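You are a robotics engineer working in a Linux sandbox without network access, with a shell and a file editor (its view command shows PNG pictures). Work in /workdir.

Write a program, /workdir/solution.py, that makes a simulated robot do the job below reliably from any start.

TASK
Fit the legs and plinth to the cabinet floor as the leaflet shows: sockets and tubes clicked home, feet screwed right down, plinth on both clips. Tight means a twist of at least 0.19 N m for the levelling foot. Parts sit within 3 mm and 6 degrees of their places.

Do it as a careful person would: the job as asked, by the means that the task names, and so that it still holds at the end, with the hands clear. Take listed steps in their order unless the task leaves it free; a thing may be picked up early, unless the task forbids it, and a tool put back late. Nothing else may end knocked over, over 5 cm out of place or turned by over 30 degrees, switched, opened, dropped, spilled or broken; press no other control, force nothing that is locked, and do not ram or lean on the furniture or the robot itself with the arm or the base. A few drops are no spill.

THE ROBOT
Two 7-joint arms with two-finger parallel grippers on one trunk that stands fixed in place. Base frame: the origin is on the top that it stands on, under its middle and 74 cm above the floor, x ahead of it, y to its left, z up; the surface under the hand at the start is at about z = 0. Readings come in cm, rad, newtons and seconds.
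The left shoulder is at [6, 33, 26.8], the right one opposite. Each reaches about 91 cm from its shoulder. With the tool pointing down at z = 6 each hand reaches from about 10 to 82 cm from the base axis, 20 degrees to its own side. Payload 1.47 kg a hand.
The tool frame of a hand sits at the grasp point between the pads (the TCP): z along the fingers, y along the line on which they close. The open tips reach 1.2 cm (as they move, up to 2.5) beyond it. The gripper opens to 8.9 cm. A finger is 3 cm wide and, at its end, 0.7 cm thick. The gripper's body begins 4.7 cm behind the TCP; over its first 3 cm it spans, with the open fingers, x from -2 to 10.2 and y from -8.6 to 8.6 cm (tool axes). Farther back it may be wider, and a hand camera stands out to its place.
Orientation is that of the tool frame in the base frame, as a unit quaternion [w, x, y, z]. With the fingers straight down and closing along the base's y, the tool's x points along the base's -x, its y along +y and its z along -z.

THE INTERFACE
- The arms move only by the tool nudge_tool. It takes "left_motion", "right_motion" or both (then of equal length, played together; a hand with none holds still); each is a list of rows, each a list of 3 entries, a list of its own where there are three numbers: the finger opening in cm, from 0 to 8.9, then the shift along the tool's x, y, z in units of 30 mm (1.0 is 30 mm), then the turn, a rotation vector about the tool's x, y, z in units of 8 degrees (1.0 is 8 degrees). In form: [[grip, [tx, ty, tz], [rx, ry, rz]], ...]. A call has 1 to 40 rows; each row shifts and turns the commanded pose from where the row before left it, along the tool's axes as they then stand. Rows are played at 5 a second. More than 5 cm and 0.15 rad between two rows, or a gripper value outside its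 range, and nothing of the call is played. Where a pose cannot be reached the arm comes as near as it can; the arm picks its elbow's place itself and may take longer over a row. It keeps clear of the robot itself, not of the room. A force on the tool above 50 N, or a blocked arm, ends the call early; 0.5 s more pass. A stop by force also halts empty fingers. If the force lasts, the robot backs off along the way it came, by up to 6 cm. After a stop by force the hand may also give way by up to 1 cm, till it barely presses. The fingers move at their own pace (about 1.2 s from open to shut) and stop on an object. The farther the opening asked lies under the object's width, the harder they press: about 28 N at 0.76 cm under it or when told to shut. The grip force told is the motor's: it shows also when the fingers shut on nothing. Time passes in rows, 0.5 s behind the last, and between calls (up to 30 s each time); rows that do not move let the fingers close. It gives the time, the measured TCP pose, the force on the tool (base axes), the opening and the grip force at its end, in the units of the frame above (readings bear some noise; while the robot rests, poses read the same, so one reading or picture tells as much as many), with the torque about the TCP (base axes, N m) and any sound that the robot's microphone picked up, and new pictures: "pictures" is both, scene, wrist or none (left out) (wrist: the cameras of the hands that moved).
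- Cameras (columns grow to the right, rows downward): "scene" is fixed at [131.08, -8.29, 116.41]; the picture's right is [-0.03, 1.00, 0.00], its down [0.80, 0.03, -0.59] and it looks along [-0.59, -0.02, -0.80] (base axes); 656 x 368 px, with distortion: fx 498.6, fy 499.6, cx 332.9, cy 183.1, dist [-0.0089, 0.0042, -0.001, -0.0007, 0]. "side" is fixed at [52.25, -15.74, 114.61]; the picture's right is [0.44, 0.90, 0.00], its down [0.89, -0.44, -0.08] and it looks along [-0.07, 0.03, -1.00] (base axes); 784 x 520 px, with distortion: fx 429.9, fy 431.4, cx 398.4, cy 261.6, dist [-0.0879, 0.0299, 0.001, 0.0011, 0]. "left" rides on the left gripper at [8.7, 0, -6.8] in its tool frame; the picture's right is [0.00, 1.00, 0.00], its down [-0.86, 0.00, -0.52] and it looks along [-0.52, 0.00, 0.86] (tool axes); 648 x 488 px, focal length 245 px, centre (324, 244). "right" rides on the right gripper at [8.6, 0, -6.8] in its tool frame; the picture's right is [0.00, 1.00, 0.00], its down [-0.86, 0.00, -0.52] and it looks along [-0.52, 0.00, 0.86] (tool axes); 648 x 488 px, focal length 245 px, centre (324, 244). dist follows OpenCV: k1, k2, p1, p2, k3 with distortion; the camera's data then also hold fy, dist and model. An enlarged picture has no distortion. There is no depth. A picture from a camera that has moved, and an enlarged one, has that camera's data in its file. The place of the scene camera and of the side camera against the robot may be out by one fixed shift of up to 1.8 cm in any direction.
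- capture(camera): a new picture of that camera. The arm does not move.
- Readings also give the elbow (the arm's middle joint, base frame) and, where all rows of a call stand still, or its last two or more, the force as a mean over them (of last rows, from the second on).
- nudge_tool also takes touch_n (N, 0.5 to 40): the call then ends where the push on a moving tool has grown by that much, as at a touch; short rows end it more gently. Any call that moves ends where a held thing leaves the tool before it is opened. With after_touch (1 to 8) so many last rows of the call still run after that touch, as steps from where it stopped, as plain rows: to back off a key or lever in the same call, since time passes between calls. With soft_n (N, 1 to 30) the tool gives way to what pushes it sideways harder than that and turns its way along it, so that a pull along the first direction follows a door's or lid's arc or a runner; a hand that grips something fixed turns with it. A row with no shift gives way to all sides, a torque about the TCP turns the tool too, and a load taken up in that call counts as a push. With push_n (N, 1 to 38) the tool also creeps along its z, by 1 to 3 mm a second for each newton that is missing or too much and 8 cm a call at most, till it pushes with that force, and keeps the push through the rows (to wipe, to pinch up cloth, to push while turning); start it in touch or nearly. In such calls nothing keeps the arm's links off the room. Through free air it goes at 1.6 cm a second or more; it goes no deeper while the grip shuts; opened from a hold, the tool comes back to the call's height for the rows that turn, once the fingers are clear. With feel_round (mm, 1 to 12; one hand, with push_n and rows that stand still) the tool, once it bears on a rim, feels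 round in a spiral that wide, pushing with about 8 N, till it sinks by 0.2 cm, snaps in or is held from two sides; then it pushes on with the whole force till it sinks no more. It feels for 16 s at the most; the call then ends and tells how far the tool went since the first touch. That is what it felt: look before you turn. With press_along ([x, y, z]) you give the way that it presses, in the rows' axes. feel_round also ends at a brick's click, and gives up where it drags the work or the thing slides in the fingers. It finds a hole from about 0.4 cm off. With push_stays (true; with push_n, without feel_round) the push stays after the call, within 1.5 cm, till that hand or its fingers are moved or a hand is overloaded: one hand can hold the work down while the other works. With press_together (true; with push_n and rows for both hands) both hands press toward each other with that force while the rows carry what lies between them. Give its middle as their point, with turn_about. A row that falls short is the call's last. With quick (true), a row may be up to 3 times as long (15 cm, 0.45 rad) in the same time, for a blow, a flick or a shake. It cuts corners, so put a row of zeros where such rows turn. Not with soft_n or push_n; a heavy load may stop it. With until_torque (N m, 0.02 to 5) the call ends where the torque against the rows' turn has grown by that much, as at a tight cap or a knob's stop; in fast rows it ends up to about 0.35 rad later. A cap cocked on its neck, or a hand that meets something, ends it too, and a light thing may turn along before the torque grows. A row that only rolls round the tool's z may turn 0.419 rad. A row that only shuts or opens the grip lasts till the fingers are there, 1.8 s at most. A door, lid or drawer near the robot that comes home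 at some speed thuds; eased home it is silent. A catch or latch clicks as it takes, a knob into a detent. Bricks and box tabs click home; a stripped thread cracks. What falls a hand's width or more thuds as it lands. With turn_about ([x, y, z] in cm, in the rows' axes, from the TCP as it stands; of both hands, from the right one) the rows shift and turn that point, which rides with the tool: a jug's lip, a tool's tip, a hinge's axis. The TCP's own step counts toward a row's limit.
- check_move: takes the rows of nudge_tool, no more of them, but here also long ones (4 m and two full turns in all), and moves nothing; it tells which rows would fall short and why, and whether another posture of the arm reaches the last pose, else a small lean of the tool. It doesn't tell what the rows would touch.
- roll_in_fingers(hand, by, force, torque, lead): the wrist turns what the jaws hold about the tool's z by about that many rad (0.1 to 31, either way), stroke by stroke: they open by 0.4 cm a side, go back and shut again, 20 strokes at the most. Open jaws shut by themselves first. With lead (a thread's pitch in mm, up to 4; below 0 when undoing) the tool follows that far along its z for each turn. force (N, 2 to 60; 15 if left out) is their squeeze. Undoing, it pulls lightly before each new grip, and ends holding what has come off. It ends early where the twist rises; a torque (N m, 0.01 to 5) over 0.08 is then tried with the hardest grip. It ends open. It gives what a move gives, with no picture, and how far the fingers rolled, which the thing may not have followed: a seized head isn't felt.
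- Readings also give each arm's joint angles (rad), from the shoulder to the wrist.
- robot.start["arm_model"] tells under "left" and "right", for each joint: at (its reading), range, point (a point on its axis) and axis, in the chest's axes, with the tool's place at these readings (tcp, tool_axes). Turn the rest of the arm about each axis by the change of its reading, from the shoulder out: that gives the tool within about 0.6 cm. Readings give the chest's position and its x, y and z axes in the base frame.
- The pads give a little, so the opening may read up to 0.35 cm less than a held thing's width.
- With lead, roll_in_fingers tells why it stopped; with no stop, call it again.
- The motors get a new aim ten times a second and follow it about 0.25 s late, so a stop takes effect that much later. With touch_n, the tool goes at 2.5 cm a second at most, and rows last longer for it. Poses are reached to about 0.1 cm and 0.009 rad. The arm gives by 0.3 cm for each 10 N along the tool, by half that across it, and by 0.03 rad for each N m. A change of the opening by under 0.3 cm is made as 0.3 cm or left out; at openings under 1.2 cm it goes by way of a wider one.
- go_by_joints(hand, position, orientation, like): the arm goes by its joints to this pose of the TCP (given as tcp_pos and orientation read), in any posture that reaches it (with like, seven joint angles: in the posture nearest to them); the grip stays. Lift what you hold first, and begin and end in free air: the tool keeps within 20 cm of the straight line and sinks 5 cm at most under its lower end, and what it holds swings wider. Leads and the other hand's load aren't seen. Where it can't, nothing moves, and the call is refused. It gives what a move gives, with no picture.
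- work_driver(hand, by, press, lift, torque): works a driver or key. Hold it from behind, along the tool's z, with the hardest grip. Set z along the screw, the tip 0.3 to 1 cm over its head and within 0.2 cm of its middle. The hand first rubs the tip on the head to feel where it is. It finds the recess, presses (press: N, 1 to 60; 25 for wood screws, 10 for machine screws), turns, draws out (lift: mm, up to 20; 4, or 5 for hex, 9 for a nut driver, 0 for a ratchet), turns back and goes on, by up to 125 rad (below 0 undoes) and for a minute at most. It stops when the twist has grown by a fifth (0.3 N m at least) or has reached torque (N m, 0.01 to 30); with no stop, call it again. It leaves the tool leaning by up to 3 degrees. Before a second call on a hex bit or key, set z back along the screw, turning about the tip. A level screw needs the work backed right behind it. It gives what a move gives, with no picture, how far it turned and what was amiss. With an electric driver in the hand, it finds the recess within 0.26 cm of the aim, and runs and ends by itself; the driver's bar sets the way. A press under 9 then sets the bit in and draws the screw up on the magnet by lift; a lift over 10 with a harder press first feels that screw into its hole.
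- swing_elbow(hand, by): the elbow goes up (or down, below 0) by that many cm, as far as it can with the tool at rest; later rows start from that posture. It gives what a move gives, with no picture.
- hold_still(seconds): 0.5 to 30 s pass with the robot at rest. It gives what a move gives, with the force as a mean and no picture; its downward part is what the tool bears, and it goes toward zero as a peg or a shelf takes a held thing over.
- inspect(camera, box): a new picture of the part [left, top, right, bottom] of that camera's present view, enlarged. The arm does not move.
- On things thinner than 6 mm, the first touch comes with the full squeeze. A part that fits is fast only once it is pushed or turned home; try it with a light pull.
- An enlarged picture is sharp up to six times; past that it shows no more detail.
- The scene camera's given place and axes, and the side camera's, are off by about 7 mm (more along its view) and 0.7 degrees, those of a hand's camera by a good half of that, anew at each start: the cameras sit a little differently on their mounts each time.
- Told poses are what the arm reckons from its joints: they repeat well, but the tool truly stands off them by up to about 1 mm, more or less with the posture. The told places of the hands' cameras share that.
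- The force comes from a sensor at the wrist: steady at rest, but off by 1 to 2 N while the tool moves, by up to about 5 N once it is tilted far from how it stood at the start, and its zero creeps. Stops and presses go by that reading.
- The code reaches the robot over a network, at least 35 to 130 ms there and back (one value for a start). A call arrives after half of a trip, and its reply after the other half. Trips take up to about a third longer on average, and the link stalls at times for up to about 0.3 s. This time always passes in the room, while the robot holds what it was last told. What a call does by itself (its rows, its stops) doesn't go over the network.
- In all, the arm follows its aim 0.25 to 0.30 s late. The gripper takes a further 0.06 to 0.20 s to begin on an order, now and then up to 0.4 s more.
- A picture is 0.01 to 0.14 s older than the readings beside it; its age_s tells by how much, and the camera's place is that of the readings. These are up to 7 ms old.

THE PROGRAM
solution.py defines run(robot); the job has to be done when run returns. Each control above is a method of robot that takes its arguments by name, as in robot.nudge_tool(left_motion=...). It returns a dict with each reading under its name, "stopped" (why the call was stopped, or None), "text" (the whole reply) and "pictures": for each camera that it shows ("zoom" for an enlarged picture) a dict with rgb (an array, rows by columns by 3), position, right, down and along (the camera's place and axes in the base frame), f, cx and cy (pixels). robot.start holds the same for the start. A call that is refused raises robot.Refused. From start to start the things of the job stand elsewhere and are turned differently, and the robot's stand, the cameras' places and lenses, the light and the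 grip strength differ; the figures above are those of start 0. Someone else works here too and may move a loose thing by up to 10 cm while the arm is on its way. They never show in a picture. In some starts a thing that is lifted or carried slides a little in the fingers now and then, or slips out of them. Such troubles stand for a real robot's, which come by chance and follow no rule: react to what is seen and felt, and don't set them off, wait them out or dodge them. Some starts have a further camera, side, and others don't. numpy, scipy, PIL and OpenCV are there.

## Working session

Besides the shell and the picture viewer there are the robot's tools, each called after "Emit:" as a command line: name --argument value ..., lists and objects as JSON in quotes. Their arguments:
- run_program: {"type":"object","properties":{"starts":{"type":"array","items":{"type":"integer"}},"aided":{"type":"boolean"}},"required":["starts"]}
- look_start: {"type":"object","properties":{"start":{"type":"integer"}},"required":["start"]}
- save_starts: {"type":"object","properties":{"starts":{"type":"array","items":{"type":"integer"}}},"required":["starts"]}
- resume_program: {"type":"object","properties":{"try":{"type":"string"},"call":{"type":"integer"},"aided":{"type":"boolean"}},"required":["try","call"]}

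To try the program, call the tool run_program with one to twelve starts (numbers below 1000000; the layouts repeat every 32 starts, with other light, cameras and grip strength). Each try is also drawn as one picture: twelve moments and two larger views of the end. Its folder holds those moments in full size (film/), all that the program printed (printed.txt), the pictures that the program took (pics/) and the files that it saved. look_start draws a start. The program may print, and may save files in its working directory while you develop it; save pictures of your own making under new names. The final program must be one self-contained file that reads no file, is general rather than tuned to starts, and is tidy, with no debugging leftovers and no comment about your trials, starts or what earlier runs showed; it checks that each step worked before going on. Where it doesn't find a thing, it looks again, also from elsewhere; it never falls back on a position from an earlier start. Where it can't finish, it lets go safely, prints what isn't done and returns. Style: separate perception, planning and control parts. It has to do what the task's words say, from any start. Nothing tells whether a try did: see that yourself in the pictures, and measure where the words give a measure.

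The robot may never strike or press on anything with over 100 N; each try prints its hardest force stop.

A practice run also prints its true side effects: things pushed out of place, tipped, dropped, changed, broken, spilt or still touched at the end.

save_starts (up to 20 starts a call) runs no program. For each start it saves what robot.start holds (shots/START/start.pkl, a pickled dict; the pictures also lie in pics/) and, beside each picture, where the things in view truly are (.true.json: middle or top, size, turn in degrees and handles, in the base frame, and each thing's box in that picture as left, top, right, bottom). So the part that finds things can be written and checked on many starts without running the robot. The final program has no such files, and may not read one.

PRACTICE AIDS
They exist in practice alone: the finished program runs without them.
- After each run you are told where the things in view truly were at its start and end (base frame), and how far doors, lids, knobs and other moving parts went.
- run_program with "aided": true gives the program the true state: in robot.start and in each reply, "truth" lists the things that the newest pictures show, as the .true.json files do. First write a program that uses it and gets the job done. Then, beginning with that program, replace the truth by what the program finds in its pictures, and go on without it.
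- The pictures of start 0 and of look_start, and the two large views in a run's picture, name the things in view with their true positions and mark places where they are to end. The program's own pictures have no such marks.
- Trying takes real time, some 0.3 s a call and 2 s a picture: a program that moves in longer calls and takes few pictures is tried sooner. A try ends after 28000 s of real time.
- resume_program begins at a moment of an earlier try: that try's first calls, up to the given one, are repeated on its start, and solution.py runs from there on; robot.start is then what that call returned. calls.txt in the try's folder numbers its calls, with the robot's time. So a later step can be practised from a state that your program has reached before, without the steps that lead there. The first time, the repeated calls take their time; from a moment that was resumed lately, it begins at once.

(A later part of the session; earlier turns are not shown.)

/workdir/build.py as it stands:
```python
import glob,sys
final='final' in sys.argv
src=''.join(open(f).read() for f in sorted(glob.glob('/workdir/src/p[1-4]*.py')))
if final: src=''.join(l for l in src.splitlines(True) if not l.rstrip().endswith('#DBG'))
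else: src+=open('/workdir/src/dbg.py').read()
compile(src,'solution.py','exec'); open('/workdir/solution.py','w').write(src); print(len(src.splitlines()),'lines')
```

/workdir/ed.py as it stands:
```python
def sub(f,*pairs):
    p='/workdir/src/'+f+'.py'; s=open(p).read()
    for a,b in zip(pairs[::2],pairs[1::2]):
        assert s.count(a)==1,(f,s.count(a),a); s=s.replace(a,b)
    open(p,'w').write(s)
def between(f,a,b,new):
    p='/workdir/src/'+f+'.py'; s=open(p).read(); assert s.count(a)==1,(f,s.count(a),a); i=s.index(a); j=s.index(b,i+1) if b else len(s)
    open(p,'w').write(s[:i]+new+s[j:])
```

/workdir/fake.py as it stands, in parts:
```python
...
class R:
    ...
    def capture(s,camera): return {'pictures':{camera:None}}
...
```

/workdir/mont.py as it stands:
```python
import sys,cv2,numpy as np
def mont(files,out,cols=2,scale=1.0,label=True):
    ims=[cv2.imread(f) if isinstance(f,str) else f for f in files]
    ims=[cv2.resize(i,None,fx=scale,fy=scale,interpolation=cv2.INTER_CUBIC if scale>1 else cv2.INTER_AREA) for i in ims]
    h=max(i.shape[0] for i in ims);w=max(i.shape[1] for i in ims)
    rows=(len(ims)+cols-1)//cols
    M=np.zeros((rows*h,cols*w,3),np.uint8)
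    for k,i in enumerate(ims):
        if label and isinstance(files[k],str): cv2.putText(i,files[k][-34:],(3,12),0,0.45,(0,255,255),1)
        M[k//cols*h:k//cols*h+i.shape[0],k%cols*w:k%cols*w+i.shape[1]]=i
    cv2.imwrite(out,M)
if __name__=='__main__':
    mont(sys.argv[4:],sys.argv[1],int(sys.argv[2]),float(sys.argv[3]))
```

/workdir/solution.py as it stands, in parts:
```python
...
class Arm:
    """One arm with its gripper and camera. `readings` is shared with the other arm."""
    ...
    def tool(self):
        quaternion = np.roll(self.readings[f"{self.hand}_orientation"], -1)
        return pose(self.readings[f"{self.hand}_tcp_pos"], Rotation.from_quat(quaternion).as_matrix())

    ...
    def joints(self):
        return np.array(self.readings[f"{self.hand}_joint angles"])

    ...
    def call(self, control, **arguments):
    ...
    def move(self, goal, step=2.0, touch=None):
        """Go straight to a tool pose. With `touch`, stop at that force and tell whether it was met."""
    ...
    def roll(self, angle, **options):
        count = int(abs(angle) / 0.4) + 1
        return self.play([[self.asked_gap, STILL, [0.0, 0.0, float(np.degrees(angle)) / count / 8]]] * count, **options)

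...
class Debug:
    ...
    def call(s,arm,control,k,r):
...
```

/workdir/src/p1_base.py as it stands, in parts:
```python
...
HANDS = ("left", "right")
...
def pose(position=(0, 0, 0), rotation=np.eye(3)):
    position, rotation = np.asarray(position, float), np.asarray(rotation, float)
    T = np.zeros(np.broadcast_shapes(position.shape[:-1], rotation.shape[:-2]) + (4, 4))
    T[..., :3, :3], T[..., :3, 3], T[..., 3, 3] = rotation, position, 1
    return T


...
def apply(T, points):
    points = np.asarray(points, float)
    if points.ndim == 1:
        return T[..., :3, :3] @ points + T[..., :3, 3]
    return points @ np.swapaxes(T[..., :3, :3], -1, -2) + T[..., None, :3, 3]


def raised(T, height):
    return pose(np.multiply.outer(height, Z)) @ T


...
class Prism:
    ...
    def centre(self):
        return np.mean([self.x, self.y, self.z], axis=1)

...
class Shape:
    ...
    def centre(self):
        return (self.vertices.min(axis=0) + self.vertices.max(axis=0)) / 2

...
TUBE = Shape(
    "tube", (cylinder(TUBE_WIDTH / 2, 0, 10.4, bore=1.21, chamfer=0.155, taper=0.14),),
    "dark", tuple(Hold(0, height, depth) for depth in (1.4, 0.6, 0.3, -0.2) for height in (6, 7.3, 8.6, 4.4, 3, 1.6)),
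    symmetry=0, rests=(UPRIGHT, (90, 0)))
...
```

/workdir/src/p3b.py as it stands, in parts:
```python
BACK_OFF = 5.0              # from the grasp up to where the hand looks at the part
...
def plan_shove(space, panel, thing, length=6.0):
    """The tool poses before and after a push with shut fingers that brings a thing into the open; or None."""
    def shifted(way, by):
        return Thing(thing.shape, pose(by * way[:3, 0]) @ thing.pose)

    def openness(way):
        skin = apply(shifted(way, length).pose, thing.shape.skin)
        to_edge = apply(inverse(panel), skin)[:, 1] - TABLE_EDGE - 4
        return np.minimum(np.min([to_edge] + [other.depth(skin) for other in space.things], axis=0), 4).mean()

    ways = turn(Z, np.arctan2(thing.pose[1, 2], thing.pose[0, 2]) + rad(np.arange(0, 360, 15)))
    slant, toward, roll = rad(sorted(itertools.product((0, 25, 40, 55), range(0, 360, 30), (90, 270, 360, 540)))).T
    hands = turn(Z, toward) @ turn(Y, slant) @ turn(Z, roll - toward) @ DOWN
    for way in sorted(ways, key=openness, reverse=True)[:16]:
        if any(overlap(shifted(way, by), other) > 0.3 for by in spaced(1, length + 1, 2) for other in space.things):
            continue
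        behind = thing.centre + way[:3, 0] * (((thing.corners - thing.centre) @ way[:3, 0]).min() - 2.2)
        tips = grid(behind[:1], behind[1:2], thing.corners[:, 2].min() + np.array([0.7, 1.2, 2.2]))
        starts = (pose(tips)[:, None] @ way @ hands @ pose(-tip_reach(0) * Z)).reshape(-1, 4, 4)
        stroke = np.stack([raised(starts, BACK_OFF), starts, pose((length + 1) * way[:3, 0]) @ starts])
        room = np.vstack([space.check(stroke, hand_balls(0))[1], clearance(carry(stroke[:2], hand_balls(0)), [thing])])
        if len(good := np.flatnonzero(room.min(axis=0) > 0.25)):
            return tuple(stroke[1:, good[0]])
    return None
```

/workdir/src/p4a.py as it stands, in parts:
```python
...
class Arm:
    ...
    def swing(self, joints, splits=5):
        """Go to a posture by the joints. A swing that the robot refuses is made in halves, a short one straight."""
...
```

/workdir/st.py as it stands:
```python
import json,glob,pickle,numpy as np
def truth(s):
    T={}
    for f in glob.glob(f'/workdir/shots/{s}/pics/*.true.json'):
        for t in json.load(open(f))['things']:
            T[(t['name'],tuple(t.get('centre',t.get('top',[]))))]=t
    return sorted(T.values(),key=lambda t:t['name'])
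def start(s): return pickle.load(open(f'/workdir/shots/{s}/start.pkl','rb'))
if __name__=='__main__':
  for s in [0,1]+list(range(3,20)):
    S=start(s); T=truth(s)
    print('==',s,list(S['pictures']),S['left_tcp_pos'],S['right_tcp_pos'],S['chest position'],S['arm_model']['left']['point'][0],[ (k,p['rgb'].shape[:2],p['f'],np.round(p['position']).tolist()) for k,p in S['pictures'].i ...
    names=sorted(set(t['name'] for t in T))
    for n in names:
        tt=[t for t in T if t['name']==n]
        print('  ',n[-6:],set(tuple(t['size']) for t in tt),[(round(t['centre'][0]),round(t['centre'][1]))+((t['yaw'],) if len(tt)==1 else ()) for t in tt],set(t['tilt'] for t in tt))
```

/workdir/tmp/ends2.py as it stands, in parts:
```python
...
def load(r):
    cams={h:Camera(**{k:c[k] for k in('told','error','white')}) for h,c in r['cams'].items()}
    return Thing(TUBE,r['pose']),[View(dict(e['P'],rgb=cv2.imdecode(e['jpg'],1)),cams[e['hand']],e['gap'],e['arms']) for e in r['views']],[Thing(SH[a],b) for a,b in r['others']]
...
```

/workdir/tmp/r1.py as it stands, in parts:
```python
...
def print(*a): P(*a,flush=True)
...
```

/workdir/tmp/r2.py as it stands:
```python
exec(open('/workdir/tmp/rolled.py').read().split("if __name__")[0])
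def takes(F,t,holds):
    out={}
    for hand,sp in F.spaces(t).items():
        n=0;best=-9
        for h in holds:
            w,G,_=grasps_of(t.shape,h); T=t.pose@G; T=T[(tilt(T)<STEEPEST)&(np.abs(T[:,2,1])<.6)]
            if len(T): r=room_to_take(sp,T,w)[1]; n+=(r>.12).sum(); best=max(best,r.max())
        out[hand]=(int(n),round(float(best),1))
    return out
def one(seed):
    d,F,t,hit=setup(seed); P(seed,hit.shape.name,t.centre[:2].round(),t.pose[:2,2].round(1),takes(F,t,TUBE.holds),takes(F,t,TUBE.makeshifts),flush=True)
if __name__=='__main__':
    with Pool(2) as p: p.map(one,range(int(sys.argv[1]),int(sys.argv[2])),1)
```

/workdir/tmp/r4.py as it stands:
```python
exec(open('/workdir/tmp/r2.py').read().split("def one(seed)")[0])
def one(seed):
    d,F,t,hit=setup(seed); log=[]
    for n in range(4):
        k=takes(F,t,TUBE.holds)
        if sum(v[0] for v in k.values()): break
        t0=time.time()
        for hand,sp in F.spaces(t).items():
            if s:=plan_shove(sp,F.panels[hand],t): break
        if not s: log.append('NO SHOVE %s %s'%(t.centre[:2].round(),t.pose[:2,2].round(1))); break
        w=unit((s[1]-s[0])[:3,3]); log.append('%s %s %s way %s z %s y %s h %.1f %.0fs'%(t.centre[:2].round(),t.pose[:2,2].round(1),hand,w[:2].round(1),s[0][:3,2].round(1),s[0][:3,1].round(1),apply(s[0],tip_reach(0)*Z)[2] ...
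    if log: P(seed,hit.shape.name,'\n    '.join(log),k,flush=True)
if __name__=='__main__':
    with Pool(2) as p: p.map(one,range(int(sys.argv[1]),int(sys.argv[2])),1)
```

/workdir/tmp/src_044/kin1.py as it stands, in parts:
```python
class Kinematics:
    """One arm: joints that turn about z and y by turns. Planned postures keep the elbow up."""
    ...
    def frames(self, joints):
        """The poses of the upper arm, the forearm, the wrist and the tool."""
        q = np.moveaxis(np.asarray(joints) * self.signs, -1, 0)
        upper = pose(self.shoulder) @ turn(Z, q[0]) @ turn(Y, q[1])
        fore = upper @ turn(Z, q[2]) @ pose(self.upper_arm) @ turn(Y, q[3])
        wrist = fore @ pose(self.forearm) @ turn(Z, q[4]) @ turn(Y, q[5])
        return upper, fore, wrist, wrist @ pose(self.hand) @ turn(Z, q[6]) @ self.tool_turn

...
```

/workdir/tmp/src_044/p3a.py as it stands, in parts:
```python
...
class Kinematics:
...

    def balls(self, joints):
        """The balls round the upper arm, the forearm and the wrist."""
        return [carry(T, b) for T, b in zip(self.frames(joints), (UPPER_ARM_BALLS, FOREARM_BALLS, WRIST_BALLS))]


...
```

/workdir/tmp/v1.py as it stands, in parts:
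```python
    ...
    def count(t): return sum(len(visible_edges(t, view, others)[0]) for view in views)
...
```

```bash
cd /workdir && python3 - <<'E'
from ed import *
sub('p3b','''        stroke = np.stack([raised(starts, BACK_OFF), starts, pose((length + 1) * way[:3, 0]) @ starts])
''','''        ends = pose((length + 1) * way[:3, 0]) @ starts
        stroke = np.stack([raised(starts, BACK_OFF), starts, (starts + ends) / 2, ends, raised(ends, BACK_OFF)])
''',"            return tuple(stroke[1:, good[0]])","            return starts[good[0]], ends[good[0]]")
E
python3 build.py; timeout 300 python3 tmp/r4.py 0 50
```

```text
2338 lines
0 column [  8. -25.] [-0.9  0.4] right way [-0.7  0.7] z [-0.5 -0.6 -0.6] y [-0.4 -0.4  0.8] h 2.2 2s {'right': (5, 0.2), 'left': (0, -1.5)}
3 column [  9. -26.] [-0.7  0.7] right way [-0.5  0.8] z [-0.7 -0.4 -0.6] y [-0.5 -0.3  0.8] h 1.2 2s {'right': (10, 0.7), 'left': (0, -1.5)}
4 leaflet NO SHOVE [ 36. -38.] [-0.6  0.8] {'right': (0, -0.0), 'left': (0, -0.0)}
10 m NO SHOVE [  2. -10.] [0.5 0.9] {'right': (0, 0.1), 'left': (0, -0.8)}
27 column [ 10. -25.] [-0.7  0.7] right way [-0.7  0.7] z [-0.6 -0.6 -0.6] y [ 0.4  0.4 -0.8] h 0.7 3s {'right': (7, 0.3), 'left': (0, -1.5)}
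30 m NO SHOVE [ 5. -5.] [0.8 0.7] {'right': (0, 0.0), 'left': (0, 0.0)}
49 column [ 11. -27.] [-0.7  0.7] right way [-0.5  0.8] z [-0.7 -0.4 -0.6] y [ 0.5  0.3 -0.8] h 0.7 2s {'right': (7, 0.2), 'left': (0, -1.5)}
```

Emit:
run_program --starts '[369,374]'

```text
start 369: the program ran to its end; ended at 1214 s after 656 calls; force stops 0; side effects: none; picture: runs/055_start369/film.png
truly, at the start (base frame, cm): plinth clip middle [30.2, 15.7, 1.9], turned 52.0 degrees; plinth clip middle [20.7, 26.3, 1.9], turned -19.0 degrees; plinth board middle [69.3, -40.3, 7.5], turned 45.0 degrees; leg socket middle [24.2, 6.3, 2.1], turned -156.0 degrees; leg tube middle [65.2, -17.2, 1.5], turned -158.0 degrees; levelling foot middle [53.4, -31.0, 2.5], turned 44.0 degrees; leg socket middle [14.1, 20.9, 2.1], turned 43.0 degrees; leg tube middle [66.0, -26.7, 1.5], turned -132.0 degrees; levelling foot middle [36.9, -37.7, 2.5], turned -45.0 degrees; leg socket middle [11.6, -7.9, 2.1], turned -122.0 degrees; leg tube middle [57.8, -20.1, 5.2], turned 78.0 degrees; levelling foot middle [45.0, -41.3, 2.5], turned -174.0 degrees; leg socket middle [8.5, 9.7, 2.1], turned 179.0 degrees; leg tube middle [69.9, -31.5, 1.5], turned -129.0 degrees; levelling foot middle [57.7, -40.6, 2.5], turned -169.0 degrees; cabinet floor panel middle [40.4, -11.2, 0.9], turned 135.0 degrees
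truly, at the end (base frame, cm): plinth clip middle [42.2, -23.5, 6.9], turned 136.0 degrees; plinth clip middle [28.1, -9.3, 6.9], turned 135.0 degrees; plinth board middle [32.4, -19.0, 8.9], turned 135.0 degrees; leg socket middle [53.9, -12.0, 3.0], turned 135.0 degrees; leg tube middle [53.9, -12.0, 7.6], turned -155.0 degrees; levelling foot middle [39.8, 2.3, 13.9], turned 51.0 degrees; leg socket middle [29.2, -8.3, 3.0], turned 135.0 degrees; leg tube middle [39.8, 2.3, 7.6], turned -5.0 degrees; levelling foot middle [29.2, -8.3, 13.9], turned -33.0 degrees; leg socket middle [43.2, -22.5, 3.0], turned 134.0 degrees; leg tube middle [29.2, -8.3, 7.6], turned 99.0 degrees; levelling foot middle [53.9, -12.0, 13.9], turned -162.0 degrees; leg socket middle [39.8, 2.3, 3.0], turned -136.0 degrees; leg tube middle [43.2, -22.5, 7.6], turned -48.0 degrees; levelling foot middle [43.2, -22.5, 13.9], turned -161.0 degrees; cabinet leaflet middle [29.0, -56.8, 13.3], turned 150.0 degrees
Trying again: the socket has left the fingers.
Trying again: the clip has left the fingers.

start 374: the program ran to its end; ended at 1077 s after 601 calls; force stops 0; side effects: none; picture: runs/055_start374/film.png
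truly, at the start (base frame, cm): plinth clip middle [33.5, 14.1, 1.9], turned 67.0 degrees; plinth clip middle [21.1, 23.7, 1.9], turned 63.0 degrees; plinth board middle [69.3, -40.3, 7.5], turned 45.0 degrees; leg socket middle [25.7, 5.1, 2.1], turned 133.0 degrees; leg tube middle [67.1, -13.7, 1.5], turned 64.0 degrees; levelling foot middle [39.1, -40.7, 2.5], turned -155.0 degrees; leg socket middle [22.7, 11.8, 2.1], turned 48.0 degrees; leg tube middle [73.2, -24.0, 1.5], turned -2.0 degrees; levelling foot middle [63.8, -35.0, 2.5], turned -43.0 degrees; leg socket middle [12.9, -17.4, 2.1], turned 57.0 degrees; leg tube middle [63.4, -22.4, 5.2], turned 141.0 degrees; levelling foot middle [55.7, -30.1, 2.5], turned -170.0 degrees; leg socket middle [11.2, 12.0, 2.1], turned -109.0 degrees; leg tube middle [69.6, -29.3, 1.5], turned 167.0 degrees; levelling foot middle [50.2, -48.1, 2.5], turned -16.0 degrees; cabinet leaflet middle [30.5, -56.3, 13.3], turned 129.0 degrees
truly, at the end (base frame, cm): plinth clip middle [42.3, -23.5, 6.9], turned 136.0 degrees; plinth clip middle [28.2, -9.3, 6.9], turned 135.0 degrees; plinth board middle [32.7, -19.1, 8.9], turned 134.0 degrees; leg socket middle [43.3, -22.5, 3.0], turned 44.0 degrees; leg tube middle [39.8, 2.3, 7.6], turned -66.0 degrees; levelling foot middle [29.2, -8.3, 13.9], turned -143.0 degrees; leg socket middle [53.9, -12.0, 3.0], turned 45.0 degrees; leg tube middle [43.3, -22.5, 7.6], turned 43.0 degrees; levelling foot middle [43.3, -22.5, 13.9], turned -57.0 degrees; leg socket middle [29.2, -8.3, 3.0], turned 45.0 degrees; leg tube middle [29.2, -8.3, 7.6], turned 151.0 degrees; levelling foot middle [39.8, 2.3, 13.9], turned -158.0 degrees; leg socket middle [39.8, 2.3, 3.0], turned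 -135.0 degrees; leg tube middle [53.9, -12.0, 7.6], turned 134.0 degrees; levelling foot middle [53.9, -12.0, 13.9], turned -8.0 degrees; cabinet leaflet middle [30.5, -56.3, 13.3], turned 129.0 degrees
```

```bash
cd /workdir && grep -n -i "take\|stag\|CHECKPOINT" runs/055_start369/dbg.txt | sed -n 1,30p | cut -c1-170; python3 - <<'E'
exec(open('/workdir/dev.py').read())
D=pickle.load(open('runs/055_start369/dbg.pkl','rb')); S=st.start(0); K={h:Kinematics(S['arm_model'][h],np.array(S['chest position'])) for h in HANDS}
for e in D['swings']:
    if 265<e['call']<310: print(e['call'],e['hand'],e['start'],e['like'],'dev %.2f'%np.abs(e['like']-e['end']).max(),'%.1f'%e['dt'],K[e['hand']].frames(e['like'])[-1][:3,3])
E
```

```text
8:58 t76 CHECKPOINT socket
9:58 t76 take socket [24.2  6.3  2. ] right (Hold(piece=0, height=3.1, depth=1.3, aside=0.0, pitches=(-180, 180)), '1.00 1.10') [0. 0.]
21:82 t142 CHECKPOINT socket
22:82 t142 take socket [11.6 -8.   2.1] right (Hold(piece=0, height=3.1, depth=1.3, aside=0.0, pitches=(-180, 180)), '1.00 1.10') [0. 0.]
33:104 t171 CHECKPOINT socket
34:104 t171 take socket [8.5 9.7 2. ] left (Hold(piece=0, height=3.1, depth=1.3, aside=0.0, pitches=(-180, 180)), '0.88 1.10') [0. 0.]
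40:124 t205 take socket [9.3 9.4 2. ] left (Hold(piece=0, height=3.1, depth=1.3, aside=0.0, pitches=(-180, 180)), '1.00 1.10') [0. 0.]
54:149 t262 CHECKPOINT socket
55:149 t262 take socket [14.1 20.9  2.1] left (Hold(piece=0, height=3.5, depth=0.9, aside=0.0, pitches=(-180, 180)), '1.00 1.39') [23. 22.]
68:172 t297 CHECKPOINT tube
73:188 t310 take tube [ 57.8 -20.    5.2] right (Hold(piece=0, height=6, depth=1.4, aside=0.0, pitches=(-180, 180)), '1.00 1.50') [0. 0.]
85:214 t347 CHECKPOINT tube
86:214 t347 take tube [ 65.9 -26.6   1.5] right (Hold(piece=0, height=4.4, depth=0.3, aside=0.0, pitches=(-180, 180)), '0.85 0.48') [30. 60.]
98:240 t387 CHECKPOINT tube
99:240 t387 take tube [ 70.  -31.6   1.5] right (Hold(piece=0, height=7.3, depth=-0.2, aside=0.0, pitches=(-180, 180)), '0.50 1.50') [36. 60.]
111:267 t428 CHECKPOINT tube
112:267 t428 take tube [ 65.2 -17.1   1.5] right (Hold(piece=0, height=6, depth=0.6, aside=0.0, pitches=(-180, 180)), '1.00 1.50') [8. 8.]
117:282 t456 take tube [ 24.2 -27.4   1.5] left (Hold(piece=0, height=6, depth=0.3, aside=0.0, pitches=(-180, 180)), '0.98 1.50') [45. 45.]
129:309 t503 CHECKPOINT clip
130:309 t503 take clip [30.2 15.7  1.7] right (Hold(piece=1, height=1.0, depth=0.8, aside=-0.8, pitches=(-180, 180)), '0.80 0.49') [0. 0.]
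139:335 t543 CHECKPOINT clip
140:335 t543 take clip [20.7 26.3  1.7] left (Hold(piece=0, height=0.9, depth=0.45, aside=-0.8, pitches=(-120, -20)), '0.47 0.52') [38. 38.]
147:356 t580 take clip [19.7 24.   1.7] left (Hold(piece=0, height=0.9, depth=0.45, aside=-0.8, pitches=(-120, -20)), '0.47 0.52') [38. 38.]
157:381 t643 CHECKPOINT foot
158:381 t643 take foot [ 53.4 -31.1   2.4] right (Hold(piece=0, height=4.6, depth=1.2, aside=0.0, pitches=(-180, 180)), '1.00 1.50') [0. 0.]
173:418 t746 CHECKPOINT foot
174:418 t746 take foot [ 36.9 -37.8   2.4] right (Hold(piece=0, height=4.6, depth=1.2, aside=0.0, pitches=(-180, 180)), '1.00 1.50') [0. 0.]
188:461 t828 CHECKPOINT foot
189:461 t828 take foot [ 45.  -41.4   2.4] right (Hold(piece=0, height=4.6, depth=1.2, aside=0.0, pitches=(-180, 180)), '1.00 1.50') [0. 0.]
203:502 t907 CHECKPOINT foot
269 right [ 0.27 -0.22  0.    2.41  0.01  0.96  0.53] [ 0.27  0.78  0.    1.3  -0.02  1.19 -0.11] dev 0.01 2.0 [ 66.15 -16.72   8.41]
275 right [ 0.23  0.62  0.    1.58 -0.02  1.07 -0.14] [ 0.22  0.3   0.    2.08 -0.03  0.89 -0.18] dev 0.01 1.4 [ 52.21 -22.98   8.4 ]
276 right [ 0.21  0.3   0.01  2.07 -0.04  0.9  -0.18] [ 0.21 -0.2   0.01  2.07 -0.04  0.9  -0.18] dev 0.01 2.2 [ 55.18 -22.35  33.43]
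277 right [ 0.21 -0.2   0.02  2.07 -0.04  0.9  -0.18] [ 0.33 -0.65  0.    3.03 -0.03  0.89 -0.17] dev 0.02 2.7 [ 25.04 -26.92   8.4 ]
283 right [ 0.31 -0.6   0.03  3.05 -0.01  0.82 -0.18] [-0.27 -0.47 -0.    2.05 -0.    1.56 -0.01] dev 0.01 2.5 [ 37.97 -42.    38.01]
285 left [-0.69 -0.62 -0.01  2.21 -0.01  1.55 -0.01] [ 1.    0.75  0.    1.52  0.9   1.12 -2.14] dev 0.06 3.9 [ 26.21 -26.22   8.05]
291 left [ 0.95  0.76  0.08  1.52  0.85  1.08 -2.11] [ 0.98  0.08  0.    1.61 -0.96  0.99 -1.23] dev 0.02 3.0 [ 51.13 -10.45  47.4 ]
292 left [ 1.    0.08 -0.02  1.61 -0.96  0.99 -1.24] [ 0.98  0.58  0.    1.61 -0.96  0.99 -1.23] dev 0.01 1.4 [ 52.44 -12.43  15.55]
302 left [ 0.97  0.56  0.03  1.59 -0.95  1.03 -1.25] [ 0.97  0.31  0.03  1.59 -0.95  1.03 -1.25] dev 0.01 1.9 [ 52.57 -12.86  33.41]
303 left [ 0.95  0.32  0.04  1.59 -0.95  1.03 -1.25] [ 0.75  0.72  0.    1.2  -0.    1.22 -1.34] dev 0.03 2.6 [ 53.87 -11.89  16.41]
```

```bash
cd /workdir && python3 build.py final >/dev/null && cat >> solution.py <<'E'

def run(robot):
    np.set_printoptions(precision=2,suppress=True,linewidth=200)
    r=dict(robot.start); r['pictures']={h:robot.capture(camera=h)['pictures'][h] for h in HANDS}
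    a=Arm(robot,'left',r); K=a.kinematics
    g0=np.array([1.,0.75,0.,1.52,0.9,1.12,-2.14]); rng=np.random.default_rng(0)
    G=[g0+rng.normal(0,.012,7)*(1,1,0,1,1,1,1) for _ in range(24)]
    def go(q,tag=''):
        T=K.frames(q)[-1]; p=a.joints; t=r['t']
        try: rep=a.call("go_by_joints", hand='left', position=T[:3, 3].tolist(), like=q.tolist(),orientation=np.roll(Rotation.from_matrix(T[:3, :3]).as_quat(), 1).tolist())
        except Refusal as e: print(tag,str(e)[:150]); return 'refused'
        if rep['stopped']:
            print(tag,rep['stopped'][:80],a.tool[:3,3],a.joints); a.move(raised(a.tool,12)); return 'HIT'
        return '%.1f/%.2f'%(r['t']-t,a.joints[2])
    out=[]
    for g in G: out+=[go(a.parked+f*(g-a.parked),'half') for f in (.5,1,.5,0)]
    print('halves: hits',out.count('HIT'),'of',len(out)//2)
    out=[]
    for g in G:
        out+=[go(g,'out'),go(a.parked,'back')]
        if out.count('HIT')>2: break
    print('whole',out)
E
```

```text
(no output)
```

Emit:
resume_program --try "052_start369" --call 266

```text
start 369: the program ran to its end; ended at 849 s after 147 calls; force stops 1, the hardest at 84 N; side effects: none; picture: runs/056_start369/film.png
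truly, at the start (base frame, cm): plinth clip middle [30.2, 15.7, 1.9], turned 52.0 degrees; plinth clip middle [20.7, 26.3, 1.9], turned -19.0 degrees; plinth board middle [69.3, -40.3, 7.5], turned 45.0 degrees; leg socket middle [24.2, 6.3, 2.1], turned -156.0 degrees; leg tube middle [65.2, -17.2, 1.5], turned -158.0 degrees; levelling foot middle [53.4, -31.0, 2.5], turned 44.0 degrees; leg socket middle [14.1, 20.9, 2.1], turned 43.0 degrees; leg tube middle [66.0, -26.7, 1.5], turned -132.0 degrees; levelling foot middle [36.9, -37.7, 2.5], turned -45.0 degrees; leg socket middle [11.6, -7.9, 2.1], turned -122.0 degrees; leg tube middle [57.8, -20.1, 5.2], turned 78.0 degrees; levelling foot middle [45.0, -41.3, 2.5], turned -174.0 degrees; leg socket middle [8.5, 9.7, 2.1], turned 179.0 degrees; leg tube middle [69.9, -31.5, 1.5], turned -129.0 degrees; levelling foot middle [57.7, -40.6, 2.5], turned -169.0 degrees; cabinet floor panel middle [40.4, -11.2, 0.9], turned 135.0 degrees
truly, at the end (base frame, cm): plinth clip middle [30.2, 15.7, 1.9], turned 52.0 degrees; plinth clip middle [20.7, 26.3, 1.9], turned -19.0 degrees; plinth board middle [69.3, -40.3, 7.5], turned 45.0 degrees; leg socket middle [53.9, -12.0, 3.0], turned 135.0 degrees; leg tube middle [24.1, -27.5, 1.5], turned -150.0 degrees; levelling foot middle [53.4, -31.0, 2.5], turned 44.0 degrees; leg socket middle [29.1, -8.5, 3.0], turned 135.0 degrees; leg tube middle [39.7, 2.1, 7.6], turned -7.0 degrees; levelling foot middle [36.9, -37.7, 2.5], turned -45.0 degrees; leg socket middle [43.3, -22.6, 3.0], turned -135.0 degrees; leg tube middle [29.1, -8.5, 7.6], turned 84.0 degrees; levelling foot middle [45.0, -41.3, 2.5], turned -174.0 degrees; leg socket middle [39.7, 2.1, 3.0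], turned -135.0 degrees; leg tube middle [43.3, -22.6, 7.6], turned -50.0 degrees; levelling foot middle [57.7, -40.6, 2.5], turned -169.0 degrees; cabinet leaflet middle [29.0, -56.8, 13.3], turned 150.0 degrees
halves: hits 0 of 48
out stopped (left hand): the force on the tool passed its limit at 84 N (the reading [44.19  2.34 13.57] [ 0.46  0.47  0.02  1.71  0.42  1.4  -1.72]
whole ['4.0/0.06', '3.1/-0.01', '3.4/0.05', '3.2/-0.01', '3.1/0.06', '3.2/-0.02', '3.2/0.05', '3.2/-0.01', '3.4/0.05', '3.2/-0.02', '3.2/0.05', '3.3/0.00', '3.7/0.05', '3.1/-0.01', '3.5/0.05', '3.5/-0.01', '3.3/0.05', '3.6/-0.01', '3.2/0.06', '3.4/-0.01', '3.1/0.05', '3.4/-0.01', '3.1/0.05', '3.2/-0.01', '3.2/0.06', '3.2/-0.02', '3.2/0.06', '3.3/-0.01', '3.3/0.05', '3.1/-0.01', '3.2/0.05', '3.3/-0.01', '3.5/0.06', '3.2/-0.01', '3.6/0.05', '3.1/-0.01', '3.2/0.06', '3.4/-0.01', '3.3/0.06', '3.1/-0.01', '3.2/0.06', '3.2/-0.02', '3.2/0.05', '3.1/-0.01', '3.2/0.05', '3.2/-0.01', 'HIT', '2.7/-0.01']
```

```bash
cd /workdir; cat > tmp/sw.py <<'E'
exec(open('/workdir/dev.py').read())
S=st.start(0); K={h:Kinematics(S['arm_model'][h],np.array(S['chest position'])) for h in HANDS}
R=[]
for f in sorted(sum((glob.glob('runs/%s*/dbg.pkl'%a) for a in sys.argv[1:]),[])):
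    for e in pickle.load(open(f,'rb'))['swings']:
        if e['start'] is None or e['stopped']: continue
        k=K[e['hand']]; Q=np.linspace(e['start'],e['like'],21); T=k.frames(Q)[-1]; p=T[:,:3,3]
        palms=apply(T,-7*Z)-k.shoulder; folded=np.linalg.norm(np.maximum(palms,(-np.inf,-np.inf,0)),axis=1).min()
        R.append((np.abs(e['like']-e['start']).max(),e['dt'],np.linalg.norm(p-np.linspace(p[0],p[-1],21),axis=1).max(),p[[0,-1],2].min()-p[:,2].min(),np.abs(e['like']-e['end']).max(),folded,e['call'],e['hand']=='left',int(f.split('start')[1].split('/')[0]),*p[0],*p[-1]))
R=np.array(R); big=R[R[:,0]>.3]
best=min(((np.median(np.minimum(abs(r:=big[:,1]-a-b*big[:,0]),abs(r-1))),a,b) for a in np.arange(.5,1.1,.02) for b in np.arange(.8,1.4,.01))); print(len(R),best)
r=R[:,1]-best[1]-best[2]*R[:,0]; odd=(np.minimum(abs(r),abs(r-1))>.14)&(R[:,0]>.3)
print('bulge>12',(R[:,2]>12).sum(),'>20',(R[:,2]>20).sum(),'sink>3',(R[:,3]>3).sum()); print('dq dt bulge sink dev folded call left start')
for x,e in zip(R[odd|(R[:,2]>20)],r[odd|(R[:,2]>20)]): print(x[:9],x[9:].round(),'%.2f'%e)
E
python3 tmp/sw.py 055
```

```text
307 (np.float64(0.08163097527966695), np.float64(0.8000000000000003), np.float64(1.1500000000000004))
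bulge>12 29 >20 3 sink>3 0
dq dt bulge sink dev folded call left start
[  5.37   6.8    1.42   0.     0.02  44.07   4.     0.   369.  ] [39. -6. 33. 45. -5. 40.] -0.18
[  1.26   2.4    2.55   0.     0.02  42.64   6.     0.   369.  ] [ 45.  -5.  40.  47. -20.  34.] 0.15
[  1.42   2.6    0.92   0.     0.02  42.61   9.     0.   369.  ] [ 47. -20.  34.  52. -14.  34.] 0.16
[  0.72   2.     3.15   0.14   0.01  33.83  18.     0.   369.  ] [ 31.  -7.  34.  37. -36.  33.] 0.38
[  0.64   1.7    2.98   0.     0.04  33.03  24.     0.   369.  ] [ 33. -48.  33.  56. -36.  33.] 0.16
[  0.33   1.4    0.44   0.     0.01  61.83  28.     0.   369.  ] [ 68. -44.  33.  67. -32.  35.] 0.22
[  0.35   1.4    0.42   0.     0.03  61.8   30.     0.   369.  ] [ 67. -32.  35.  68. -21.  33.] 0.19
[  2.23   3.6    2.69   0.     0.01  37.89  34.     0.   369.  ] [ 58. -26.  33.  38. -42.  38.] 0.24
[  1.74   3.     3.64   0.     0.08  44.94  46.     1.   369.  ] [48. -1. 34. 36. -2. 34.] 0.20
[  0.81   2.2    5.03   0.     0.06  21.78  49.     1.   369.  ] [36. -2. 34. 18. 19. 33.] 0.47
[  1.12   4.3    3.1    0.     0.04  19.    53.     1.   369.  ] [26.  9. 33.  9. 16. 30.] 2.21
[  0.54   3.1    1.76   0.     0.04  22.47  56.     1.   369.  ] [ 4. 13. 33. 17. 22. 39.] 1.68
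[  1.8   33.    13.78   0.     0.01  33.27  59.     1.   369.  ] [21. -1. 33. 28. 52. 36.] 30.13
[  1.42   2.6   12.78   0.     0.05  37.92  61.     0.   369.  ] [ 38. -42.  38.  24.   6.   9.] 0.17
[  0.65   2.3    3.61   0.     0.01  43.29  67.     0.   369.  ] [ 24.   6.   9.  54. -12.   9.] 0.75
[  0.85   3.     4.44   0.     0.01  37.89 105.     0.   369.  ] [ 43. -23.  11.  38. -42.  38.] 1.22
[  2.46   4.4   12.81   0.     0.15  37.86 114.     0.   369.  ] [ 38. -42.  38.  15.   9.  23.] 0.77
[  2.91  18.5   10.88   0.     0.03  35.06 125.     0.   369.  ] [ 16.   2.  22.  38. -42.  38.] 14.35
[  2.13   3.1   16.73   0.     0.04  23.84 127.     1.   369.  ] [28. 52. 36.  9.  9.  9.] -0.15
[  0.79   2.4    5.1    0.     0.01  23.83 133.     1.   369.  ] [ 9.  9.  9. 40.  2.  9.] 0.70
[  1.71   3.    18.21   0.     0.01  33.27 173.     1.   369.  ] [29. -8. 11. 28. 52. 36.] 0.24
[  2.86   4.3    0.14   0.03   0.02  58.12 179.     0.   369.  ] [ 63. -21.  21.  67. -27.  21.] 0.21
[  1.43   2.8    0.38   0.     0.06  55.66 184.     0.   369.  ] [ 67. -27.  22.  62. -26.  21.] 0.35
[  1.16   2.3    1.83   1.     0.03  52.72 223.     0.   369.  ] [ 54. -25.  13.  42.   2.  14.] 0.17
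[  1.16   2.6    4.15   0.9    0.04  40.23 249.     0.   369.  ] [ 60. -30.  16.  44. -25.  21.] 0.47
[  0.5    2.2    1.58   0.     0.01  48.28 276.     0.   369.  ] [ 52. -23.   8.  55. -22.  33.] 0.82
[  0.96   2.7    1.49   0.     0.02  20.92 277.     0.   369.  ] [ 55. -22.  33.  25. -27.   8.] 0.80
[  1.     2.5    4.88   0.     0.01  20.81 283.     0.   369.  ] [ 25. -27.   7.  38. -42.  38.] 0.55
[  2.13   3.9   24.86   0.     0.06  33.33 285.     1.   369.  ] [ 28.  52.  36.  26. -26.   8.] 0.65
[  0.95   2.6    2.06   0.     0.03  63.29 303.     1.   369.  ] [ 53. -13.  33.  54. -12.  16.] 0.70
[  1.44   3.3   19.47   0.     0.01  33.27 310.     1.   369.  ] [ 54. -12.  19.  28.  52.  36.] 0.84
[  1.17   2.3    7.03   0.     0.04  37.92 312.     0.   369.  ] [ 38. -42.  38.  32.  -0.  30.] 0.15
[  2.14  10.     1.16   0.     0.01  33.09 336.     0.   369.  ] [ 39. -28.  26.  38. -42.  38.] 6.74
[  0.72   1.8    0.31   0.     0.01  53.76 353.     0.   369.  ] [26. 23. 23. 23. 20. 23.] 0.17
[  2.73  14.9   15.41   0.     0.01  37.89 357.     0.   369.  ] [ 25.  22.  23.  38. -42.  38.] 10.96
[  0.77   2.5    3.65   0.     0.08  47.51 390.     0.   369.  ] [ 53. -31.  15.  40.   2.  21.] 0.82
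[  0.72   2.4    6.46   0.     0.01  31.3  420.     0.   369.  ] [ 40.   2.  22.  37. -38.  15.] 0.77
[  0.74   1.8    5.25   0.     0.03  33.89 463.     0.   369.  ] [ 29.  -8.  21.  45. -41.  15.] 0.15
[  0.63   1.7    3.49   0.     0.02  39.85 470.     0.   369.  ] [ 45. -41.  11.  54. -12.  21.] 0.18
[  0.72   1.8    1.3    0.     0.06  38.65 543.     0.   369.  ] [ 43. -22.  22.  46. -14.  39.] 0.18
[  0.86   2.     1.44   0.     0.02  26.89 550.     0.   369.  ] [ 37.  -7.  39.  23. -12.  27.] 0.21
[  0.52   8.1    1.37   0.     0.03  29.35 556.     0.   369.  ] [ 28. -14.  27.  39. -28.  27.] 6.71
[  2.67   7.1   34.79   0.     0.01  33.27 574.     1.   369.  ] [ 44. -19.  27.  28.  52.  36.] 3.23
[  3.81   5.8    2.63   0.     0.02  32.32 586.     1.   369.  ] [42. 20. 30. 17.  3. 37.] 0.62
[  2.79   6.9   13.54   0.22   0.01  32.31 588.     1.   369.  ] [17.  3. 37. 28. 52. 36.] 2.89
[  0.39   1.5    1.06   0.     0.01  40.18 593.     1.   369.  ] [46.  4. 37. 42. 20. 30.] 0.25
[  1.9    5.6   14.73   0.     0.01  33.27 596.     1.   369.  ] [19. -0. 40. 28. 52. 36.] 2.62
[  0.32   1.4    0.63   0.     0.03  32.11 614.     0.   369.  ] [ 35. -21.  34.  29. -12.  27.] 0.23
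[  0.63   9.3    1.71   0.     0.    30.54 620.     0.   369.  ] [ 24.  -9.  27.  39. -23.  27.] 7.77
[  1.39   2.7    0.91   0.     0.06  31.39 644.     0.   369.  ] [ 35. -21.  34.  25. -10.  27.] 0.30
[  0.64   9.4    1.69   0.     0.    30.54 650.     0.   369.  ] [ 24.  -9.  27.  39. -23.  27.] 7.87
[  1.37   3.1    9.98   0.     0.01  42.2    4.     0.   374.  ] [ 38. -57.  33.  45.  -5.  40.] 0.72
[  1.44   2.7    0.98   0.     0.03  43.15   9.     0.   374.  ] [ 47. -20.  34.  53. -13.  34.] 0.25
[  0.72   2.     3.22   0.17   0.01  33.89  18.     0.   374.  ] [ 32.  -7.  34.  37. -36.  33.] 0.37
[  1.16   2.3    0.31   0.     0.02  60.65  30.     0.   374.  ] [ 67. -32.  35.  64. -22.  33.] 0.17
[  2.42   3.8    5.03   0.     0.    37.88  34.     0.   374.  ] [ 65. -32.  35.  38. -42.  38.] 0.22
[  1.81   3.7   19.65   0.     0.18  33.22  35.     1.   374.  ] [ 28.  52.  36.  33. -17.  34.] 0.82
[  0.51   2.1    1.96   0.     0.03  63.02  40.     1.   374.  ] [ 34.  -9.  63.  42. -17.  35.] 0.71
[  0.81   2.1    5.01   0.     0.06  21.84  49.     1.   374.  ] [36. -2. 34. 18. 19. 33.] 0.37
[  1.12   4.3    3.11   0.     0.04  19.    53.     1.   374.  ] [26.  9. 33.  9. 16. 30.] 2.21
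[  0.53   3.2    1.44   0.     0.04  22.42  56.     1.   374.  ] [ 4. 13. 33. 18. 19. 35.] 1.78
[  1.79  32.8   13.79   0.     0.01  33.27  59.     1.   374.  ] [21. -1. 32. 28. 52. 36.] 29.94
[  0.77   1.9    4.08   0.     0.01  47.7   67.     0.   374.  ] [ 23.  12.   9.  54. -12.   9.] 0.22
[  0.8    2.4    7.41   0.     0.04  38.84 107.     0.   374.  ] [ 43. -23.  11.  12.  12.  10.] 0.68
[  0.58   2.3    2.55   0.     0.01  46.43 113.     0.   374.  ] [12. 12. 10. 40.  2. 10.] 0.83
[  0.65   1.7    2.16   0.     0.04  19.17 139.     0.   374.  ] [ 13. -17.  10.  29.  -8.  10.] 0.15
[  1.43   2.6    6.35   0.     0.02  33.8  154.     0.   374.  ] [ 29.  -8.  11.  68. -19.  21.] 0.15
[  1.26   2.5    0.05   0.     0.    63.37 165.     0.   374.  ] [ 69. -23.  22.  69. -26.  21.] 0.25
[  0.48   2.1    0.6    0.     0.01  46.74 178.     0.   374.  ] [ 63. -22.  12.  51. -22.  15.] 0.75
[  2.05   4.8    6.35   0.     0.01  33.76 196.     0.   374.  ] [ 29.  -8.  18.  38. -42.  38.] 1.64
[  2.08   4.    16.84   0.     0.04  33.27 198.     1.   374.  ] [28. 52. 36. 67. -9.  8.] 0.81
[  1.09   2.4    4.81   2.22   0.02  50.19 205.     1.   374.  ] [ 48. -19.  17.  40.   1.  18.] 0.34
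[  0.58   2.3    0.4    0.     0.02  45.71 215.     1.   374.  ] [40.  1. 17. 40.  2. 20.] 0.83
[  1.05   2.8   11.95   0.     0.03  37.91 225.     0.   374.  ] [ 38. -42.  38.  70. -22.   8.] 0.79
[  0.9    2.     2.11   0.85   0.01  44.12 232.     0.   374.  ] [ 57. -28.  16.  44. -20.  17.] 0.17
[  1.22   3.     4.14   0.     0.01  19.47 259.     0.   374.  ] [ 58. -27.  26.  20. -22.   9.] 0.80
[  1.41   3.2    9.14   0.     0.07  18.91 273.     0.   374.  ] [ 22. -26.   9.  53. -10.  40.] 0.78
[  2.14  10.7    1.16   0.     0.01  33.25 317.     0.   374.  ] [ 39. -28.  27.  38. -42.  38.] 7.44
[  0.73   2.5    0.94   0.     0.09  27.83 326.     1.   374.  ] [19. 10. 13. 30. -8. 19.] 0.86
[  0.74   2.4    3.74   0.     0.04  46.64 446.     0.   374.  ] [ 50. -48.  15.  54. -12.  21.] 0.75
[  0.88   2.1    1.42   0.     0.02  26.87 528.     0.   374.  ] [ 37.  -7.  39.  23. -13.  27.] 0.29
[  0.52   8.4    1.47   0.     0.02  29.41 534.     0.   374.  ] [ 28. -14.  27.  40. -29.  27.] 7.00
[  2.24   4.2   19.66   0.     0.04  33.25 547.     1.   374.  ] [ 28.  52.  36.  65. -14.  37.] 0.83
[  2.67   6.8   34.8    0.     0.01  33.27 552.     1.   374.  ] [ 44. -19.  27.  28.  52.  36.] 2.93
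[  0.39   1.5    1.24   0.     0.06  40.17 563.     1.   374.  ] [44.  3. 37. 42. 20. 30.] 0.25
[  2.8    7.    13.58   0.25   0.01  32.29 566.     1.   374.  ] [17.  3. 37. 28. 52. 36.] 2.98
[  0.39   2.1    1.07   0.     0.03  40.2  571.     1.   374.  ] [46.  4. 37. 42. 20. 30.] 0.85
[  2.42   4.3    3.73   0.     0.01  36.05 572.     1.   374.  ] [42. 20. 30. 19. -0. 40.] 0.71
[  1.9    5.7   14.76   0.     0.02  33.27 574.     1.   374.  ] [19. -0. 40. 28. 52. 36.] 2.71
[  0.31   1.4    0.6    0.     0.03  32.06 589.     0.   374.  ] [ 35. -21.  34.  29. -13.  27.] 0.24
[  0.97   9.3    2.53   0.     0.02  30.5  595.     0.   374.  ] [ 24.  -9.  27.  42. -27.  27.] 7.38
```

```bash
cd /workdir && sed -n '/def swing(self/,/def wait/p' src/p4a.py; python3 - <<'E'
from ed import *
sub('p3a','''    def balls(self, joints):
''','''    def strays(self, start, goal):
        """Whether a swing leaves the straight line so far that the robot might go a way of its own instead."""
        path = self.frames(np.linspace(start, goal, 15))[-1][:, :3, 3]
        off_line = np.linalg.norm(path - np.linspace(path[0], path[-1], 15), axis=1).max()
        return off_line > 12 or path[:, 2].min() < path[[0, -1], 2].min() - 3

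    def balls(self, joints):
''')
E
grep -n "def travel" -A 16 src/p4b.py
```

```text
    def swing(self, joints, splits=5):
        """Go to a posture by the joints. A swing that the robot refuses is made in halves, a short one straight."""
        goal = self.kinematics.frames(joints)[-1]
        try:
            reply = self.call("go_by_joints", hand=self.hand, position=goal[:3, 3].tolist(), like=joints.tolist(),
                              orientation=np.roll(Rotation.from_matrix(goal[:3, :3]).as_quat(), 1).tolist())
        except Refusal:
            if np.abs(joints - self.joints).max() < 0.25:
                return self.move(goal)
            if not splits:
                raise
            self.swing((self.joints + joints) / 2, splits - 1)
            return self.swing(joints, splits - 1)
        if not self.is_at(goal, 1.0):
            self.wait(1.0)
            if not (splits and "left the tool" in (reply["stopped"] or "")):
                raise Setback(f"the {self.hand} arm stopped on its way ({reply['stopped']})")
            self.swing(joints, splits - 1)

    def wait(self, seconds):
41:    def travel(self, arm, joints):
42-        other = self.other(arm)
43-        space = Space(arm.kinematics, self.without(arm.load), other.body(other.joints))
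44-        route = space.route(arm.joints, joints, arm.outline())
45-        try:
46-            if route is None:
47-                raise Refusal(f"the {arm.hand} arm has no clear way")
48-            for posture in route:
49-                DBG.maybe_drop(arm, posture)  #DBG
50-                arm.swing(posture)
51-        except Refusal:
52-            arm.barred.append(joints)
53-            DBG.say(" BARRED", route is None, arm.joints.round(3).tolist(), joints.round(3).tolist(), arm.gap)  #DBG
54-            raise
55-
56-    def park(self, arm):
57-        if not arm.is_at(PARKING[arm.hand], 1.0):
```

```bash
cd /workdir && python3 - <<'E'
from ed import *
sub('p4a','''    def swing(self, joints, splits=5):
        """Go to a posture by the joints. A swing that the robot refuses is made in halves, a short one straight."""
        goal = self.kinematics.frames(joints)[-1]
''','''    def swing(self, joints, splits=6):
        """Go to a posture by the joints. A wide or refused swing is made in halves, a short refused one straight."""
        def in_halves():
            self.swing((self.joints + joints) / 2, splits - 1)
            self.swing(joints, splits - 1)

        if splits and self.kinematics.strays(self.joints, joints):
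            return in_halves()
        goal = self.kinematics.frames(joints)[-1]
''','''            self.swing((self.joints + joints) / 2, splits - 1)
            return self.swing(joints, splits - 1)
''','''            return in_halves()
''')
E
python3 build.py; n=$(grep "CHECKPOINT clip" runs/055_start374/dbg.txt | head -1 | cut -d' ' -f1); echo "055_start374 $n" > tmp/resume.txt; cat tmp/resume.txt
cat > tmp/hook.py <<'E'
step=min((k for k in F.placed if k[0] is TUBE),key=lambda k:np.linalg.norm(F.placed[k].centre[:2]-(53.9,-12)))
t=F.placed.pop(step); t.pose=pose([20,-22,1.5]); F.to_do[:]=[step]; F.doubted=[t]
for a in F.arms.values(): a.asked_gap=a.gap
E
```

```text
2349 lines
055_start374 291
```

Emit:
resume_program --try "052_start374" --call 400

```text
start 374: the program ran to its end; ended at 793 s after 65 calls; force stops 0; side effects: none; picture: runs/057_start374/film.png
truly, at the start (base frame, cm): plinth clip middle [33.5, 14.1, 1.9], turned 67.0 degrees; plinth clip middle [21.1, 23.7, 1.9], turned 63.0 degrees; plinth board middle [69.3, -40.3, 7.5], turned 45.0 degrees; leg socket middle [25.7, 5.1, 2.1], turned 133.0 degrees; leg tube middle [67.1, -13.7, 1.5], turned 64.0 degrees; levelling foot middle [39.1, -40.7, 2.5], turned -155.0 degrees; leg socket middle [22.7, 11.8, 2.1], turned 48.0 degrees; leg tube middle [73.2, -24.0, 1.5], turned -2.0 degrees; levelling foot middle [63.8, -35.0, 2.5], turned -43.0 degrees; leg socket middle [12.9, -17.4, 2.1], turned 57.0 degrees; leg tube middle [63.4, -22.4, 5.2], turned 141.0 degrees; levelling foot middle [55.7, -30.1, 2.5], turned -170.0 degrees; leg socket middle [11.2, 12.0, 2.1], turned -109.0 degrees; leg tube middle [69.6, -29.3, 1.5], turned 167.0 degrees; levelling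 foot middle [50.2, -48.1, 2.5], turned -16.0 degrees; cabinet leaflet middle [30.5, -56.3, 13.3], turned 129.0 degrees
truly, at the end (base frame, cm): plinth clip middle [33.5, 14.1, 1.9], turned 67.0 degrees; plinth clip middle [21.1, 23.7, 1.9], turned 63.0 degrees; plinth board middle [69.3, -40.3, 7.5], turned 45.0 degrees; leg socket middle [43.3, -22.5, 3.0], turned 45.0 degrees; leg tube middle [39.7, 2.3, 7.6], turned -59.0 degrees; levelling foot middle [39.1, -40.7, 2.5], turned -155.0 degrees; leg socket middle [53.8, -11.8, 3.0], turned 45.0 degrees; leg tube middle [43.3, -22.5, 7.6], turned -10.0 degrees; levelling foot middle [63.8, -35.0, 2.5], turned -43.0 degrees; leg socket middle [29.1, -8.4, 3.0], turned 45.0 degrees; leg tube middle [29.1, -8.4, 7.6], turned 147.0 degrees; levelling foot middle [55.7, -30.1, 2.5], turned -170.0 degrees; leg socket middle [39.7, 2.3, 3.0], turned -135.0 degrees; leg tube middle [53.8, -11.8, 7.6], turned 94.0 degrees; levelling foot middle [50.2, -48.1, 2.5], turned -16.0 degrees; cabinet leaflet middle [30.6, -56.2, 13.3], turned 129.0 degrees
```

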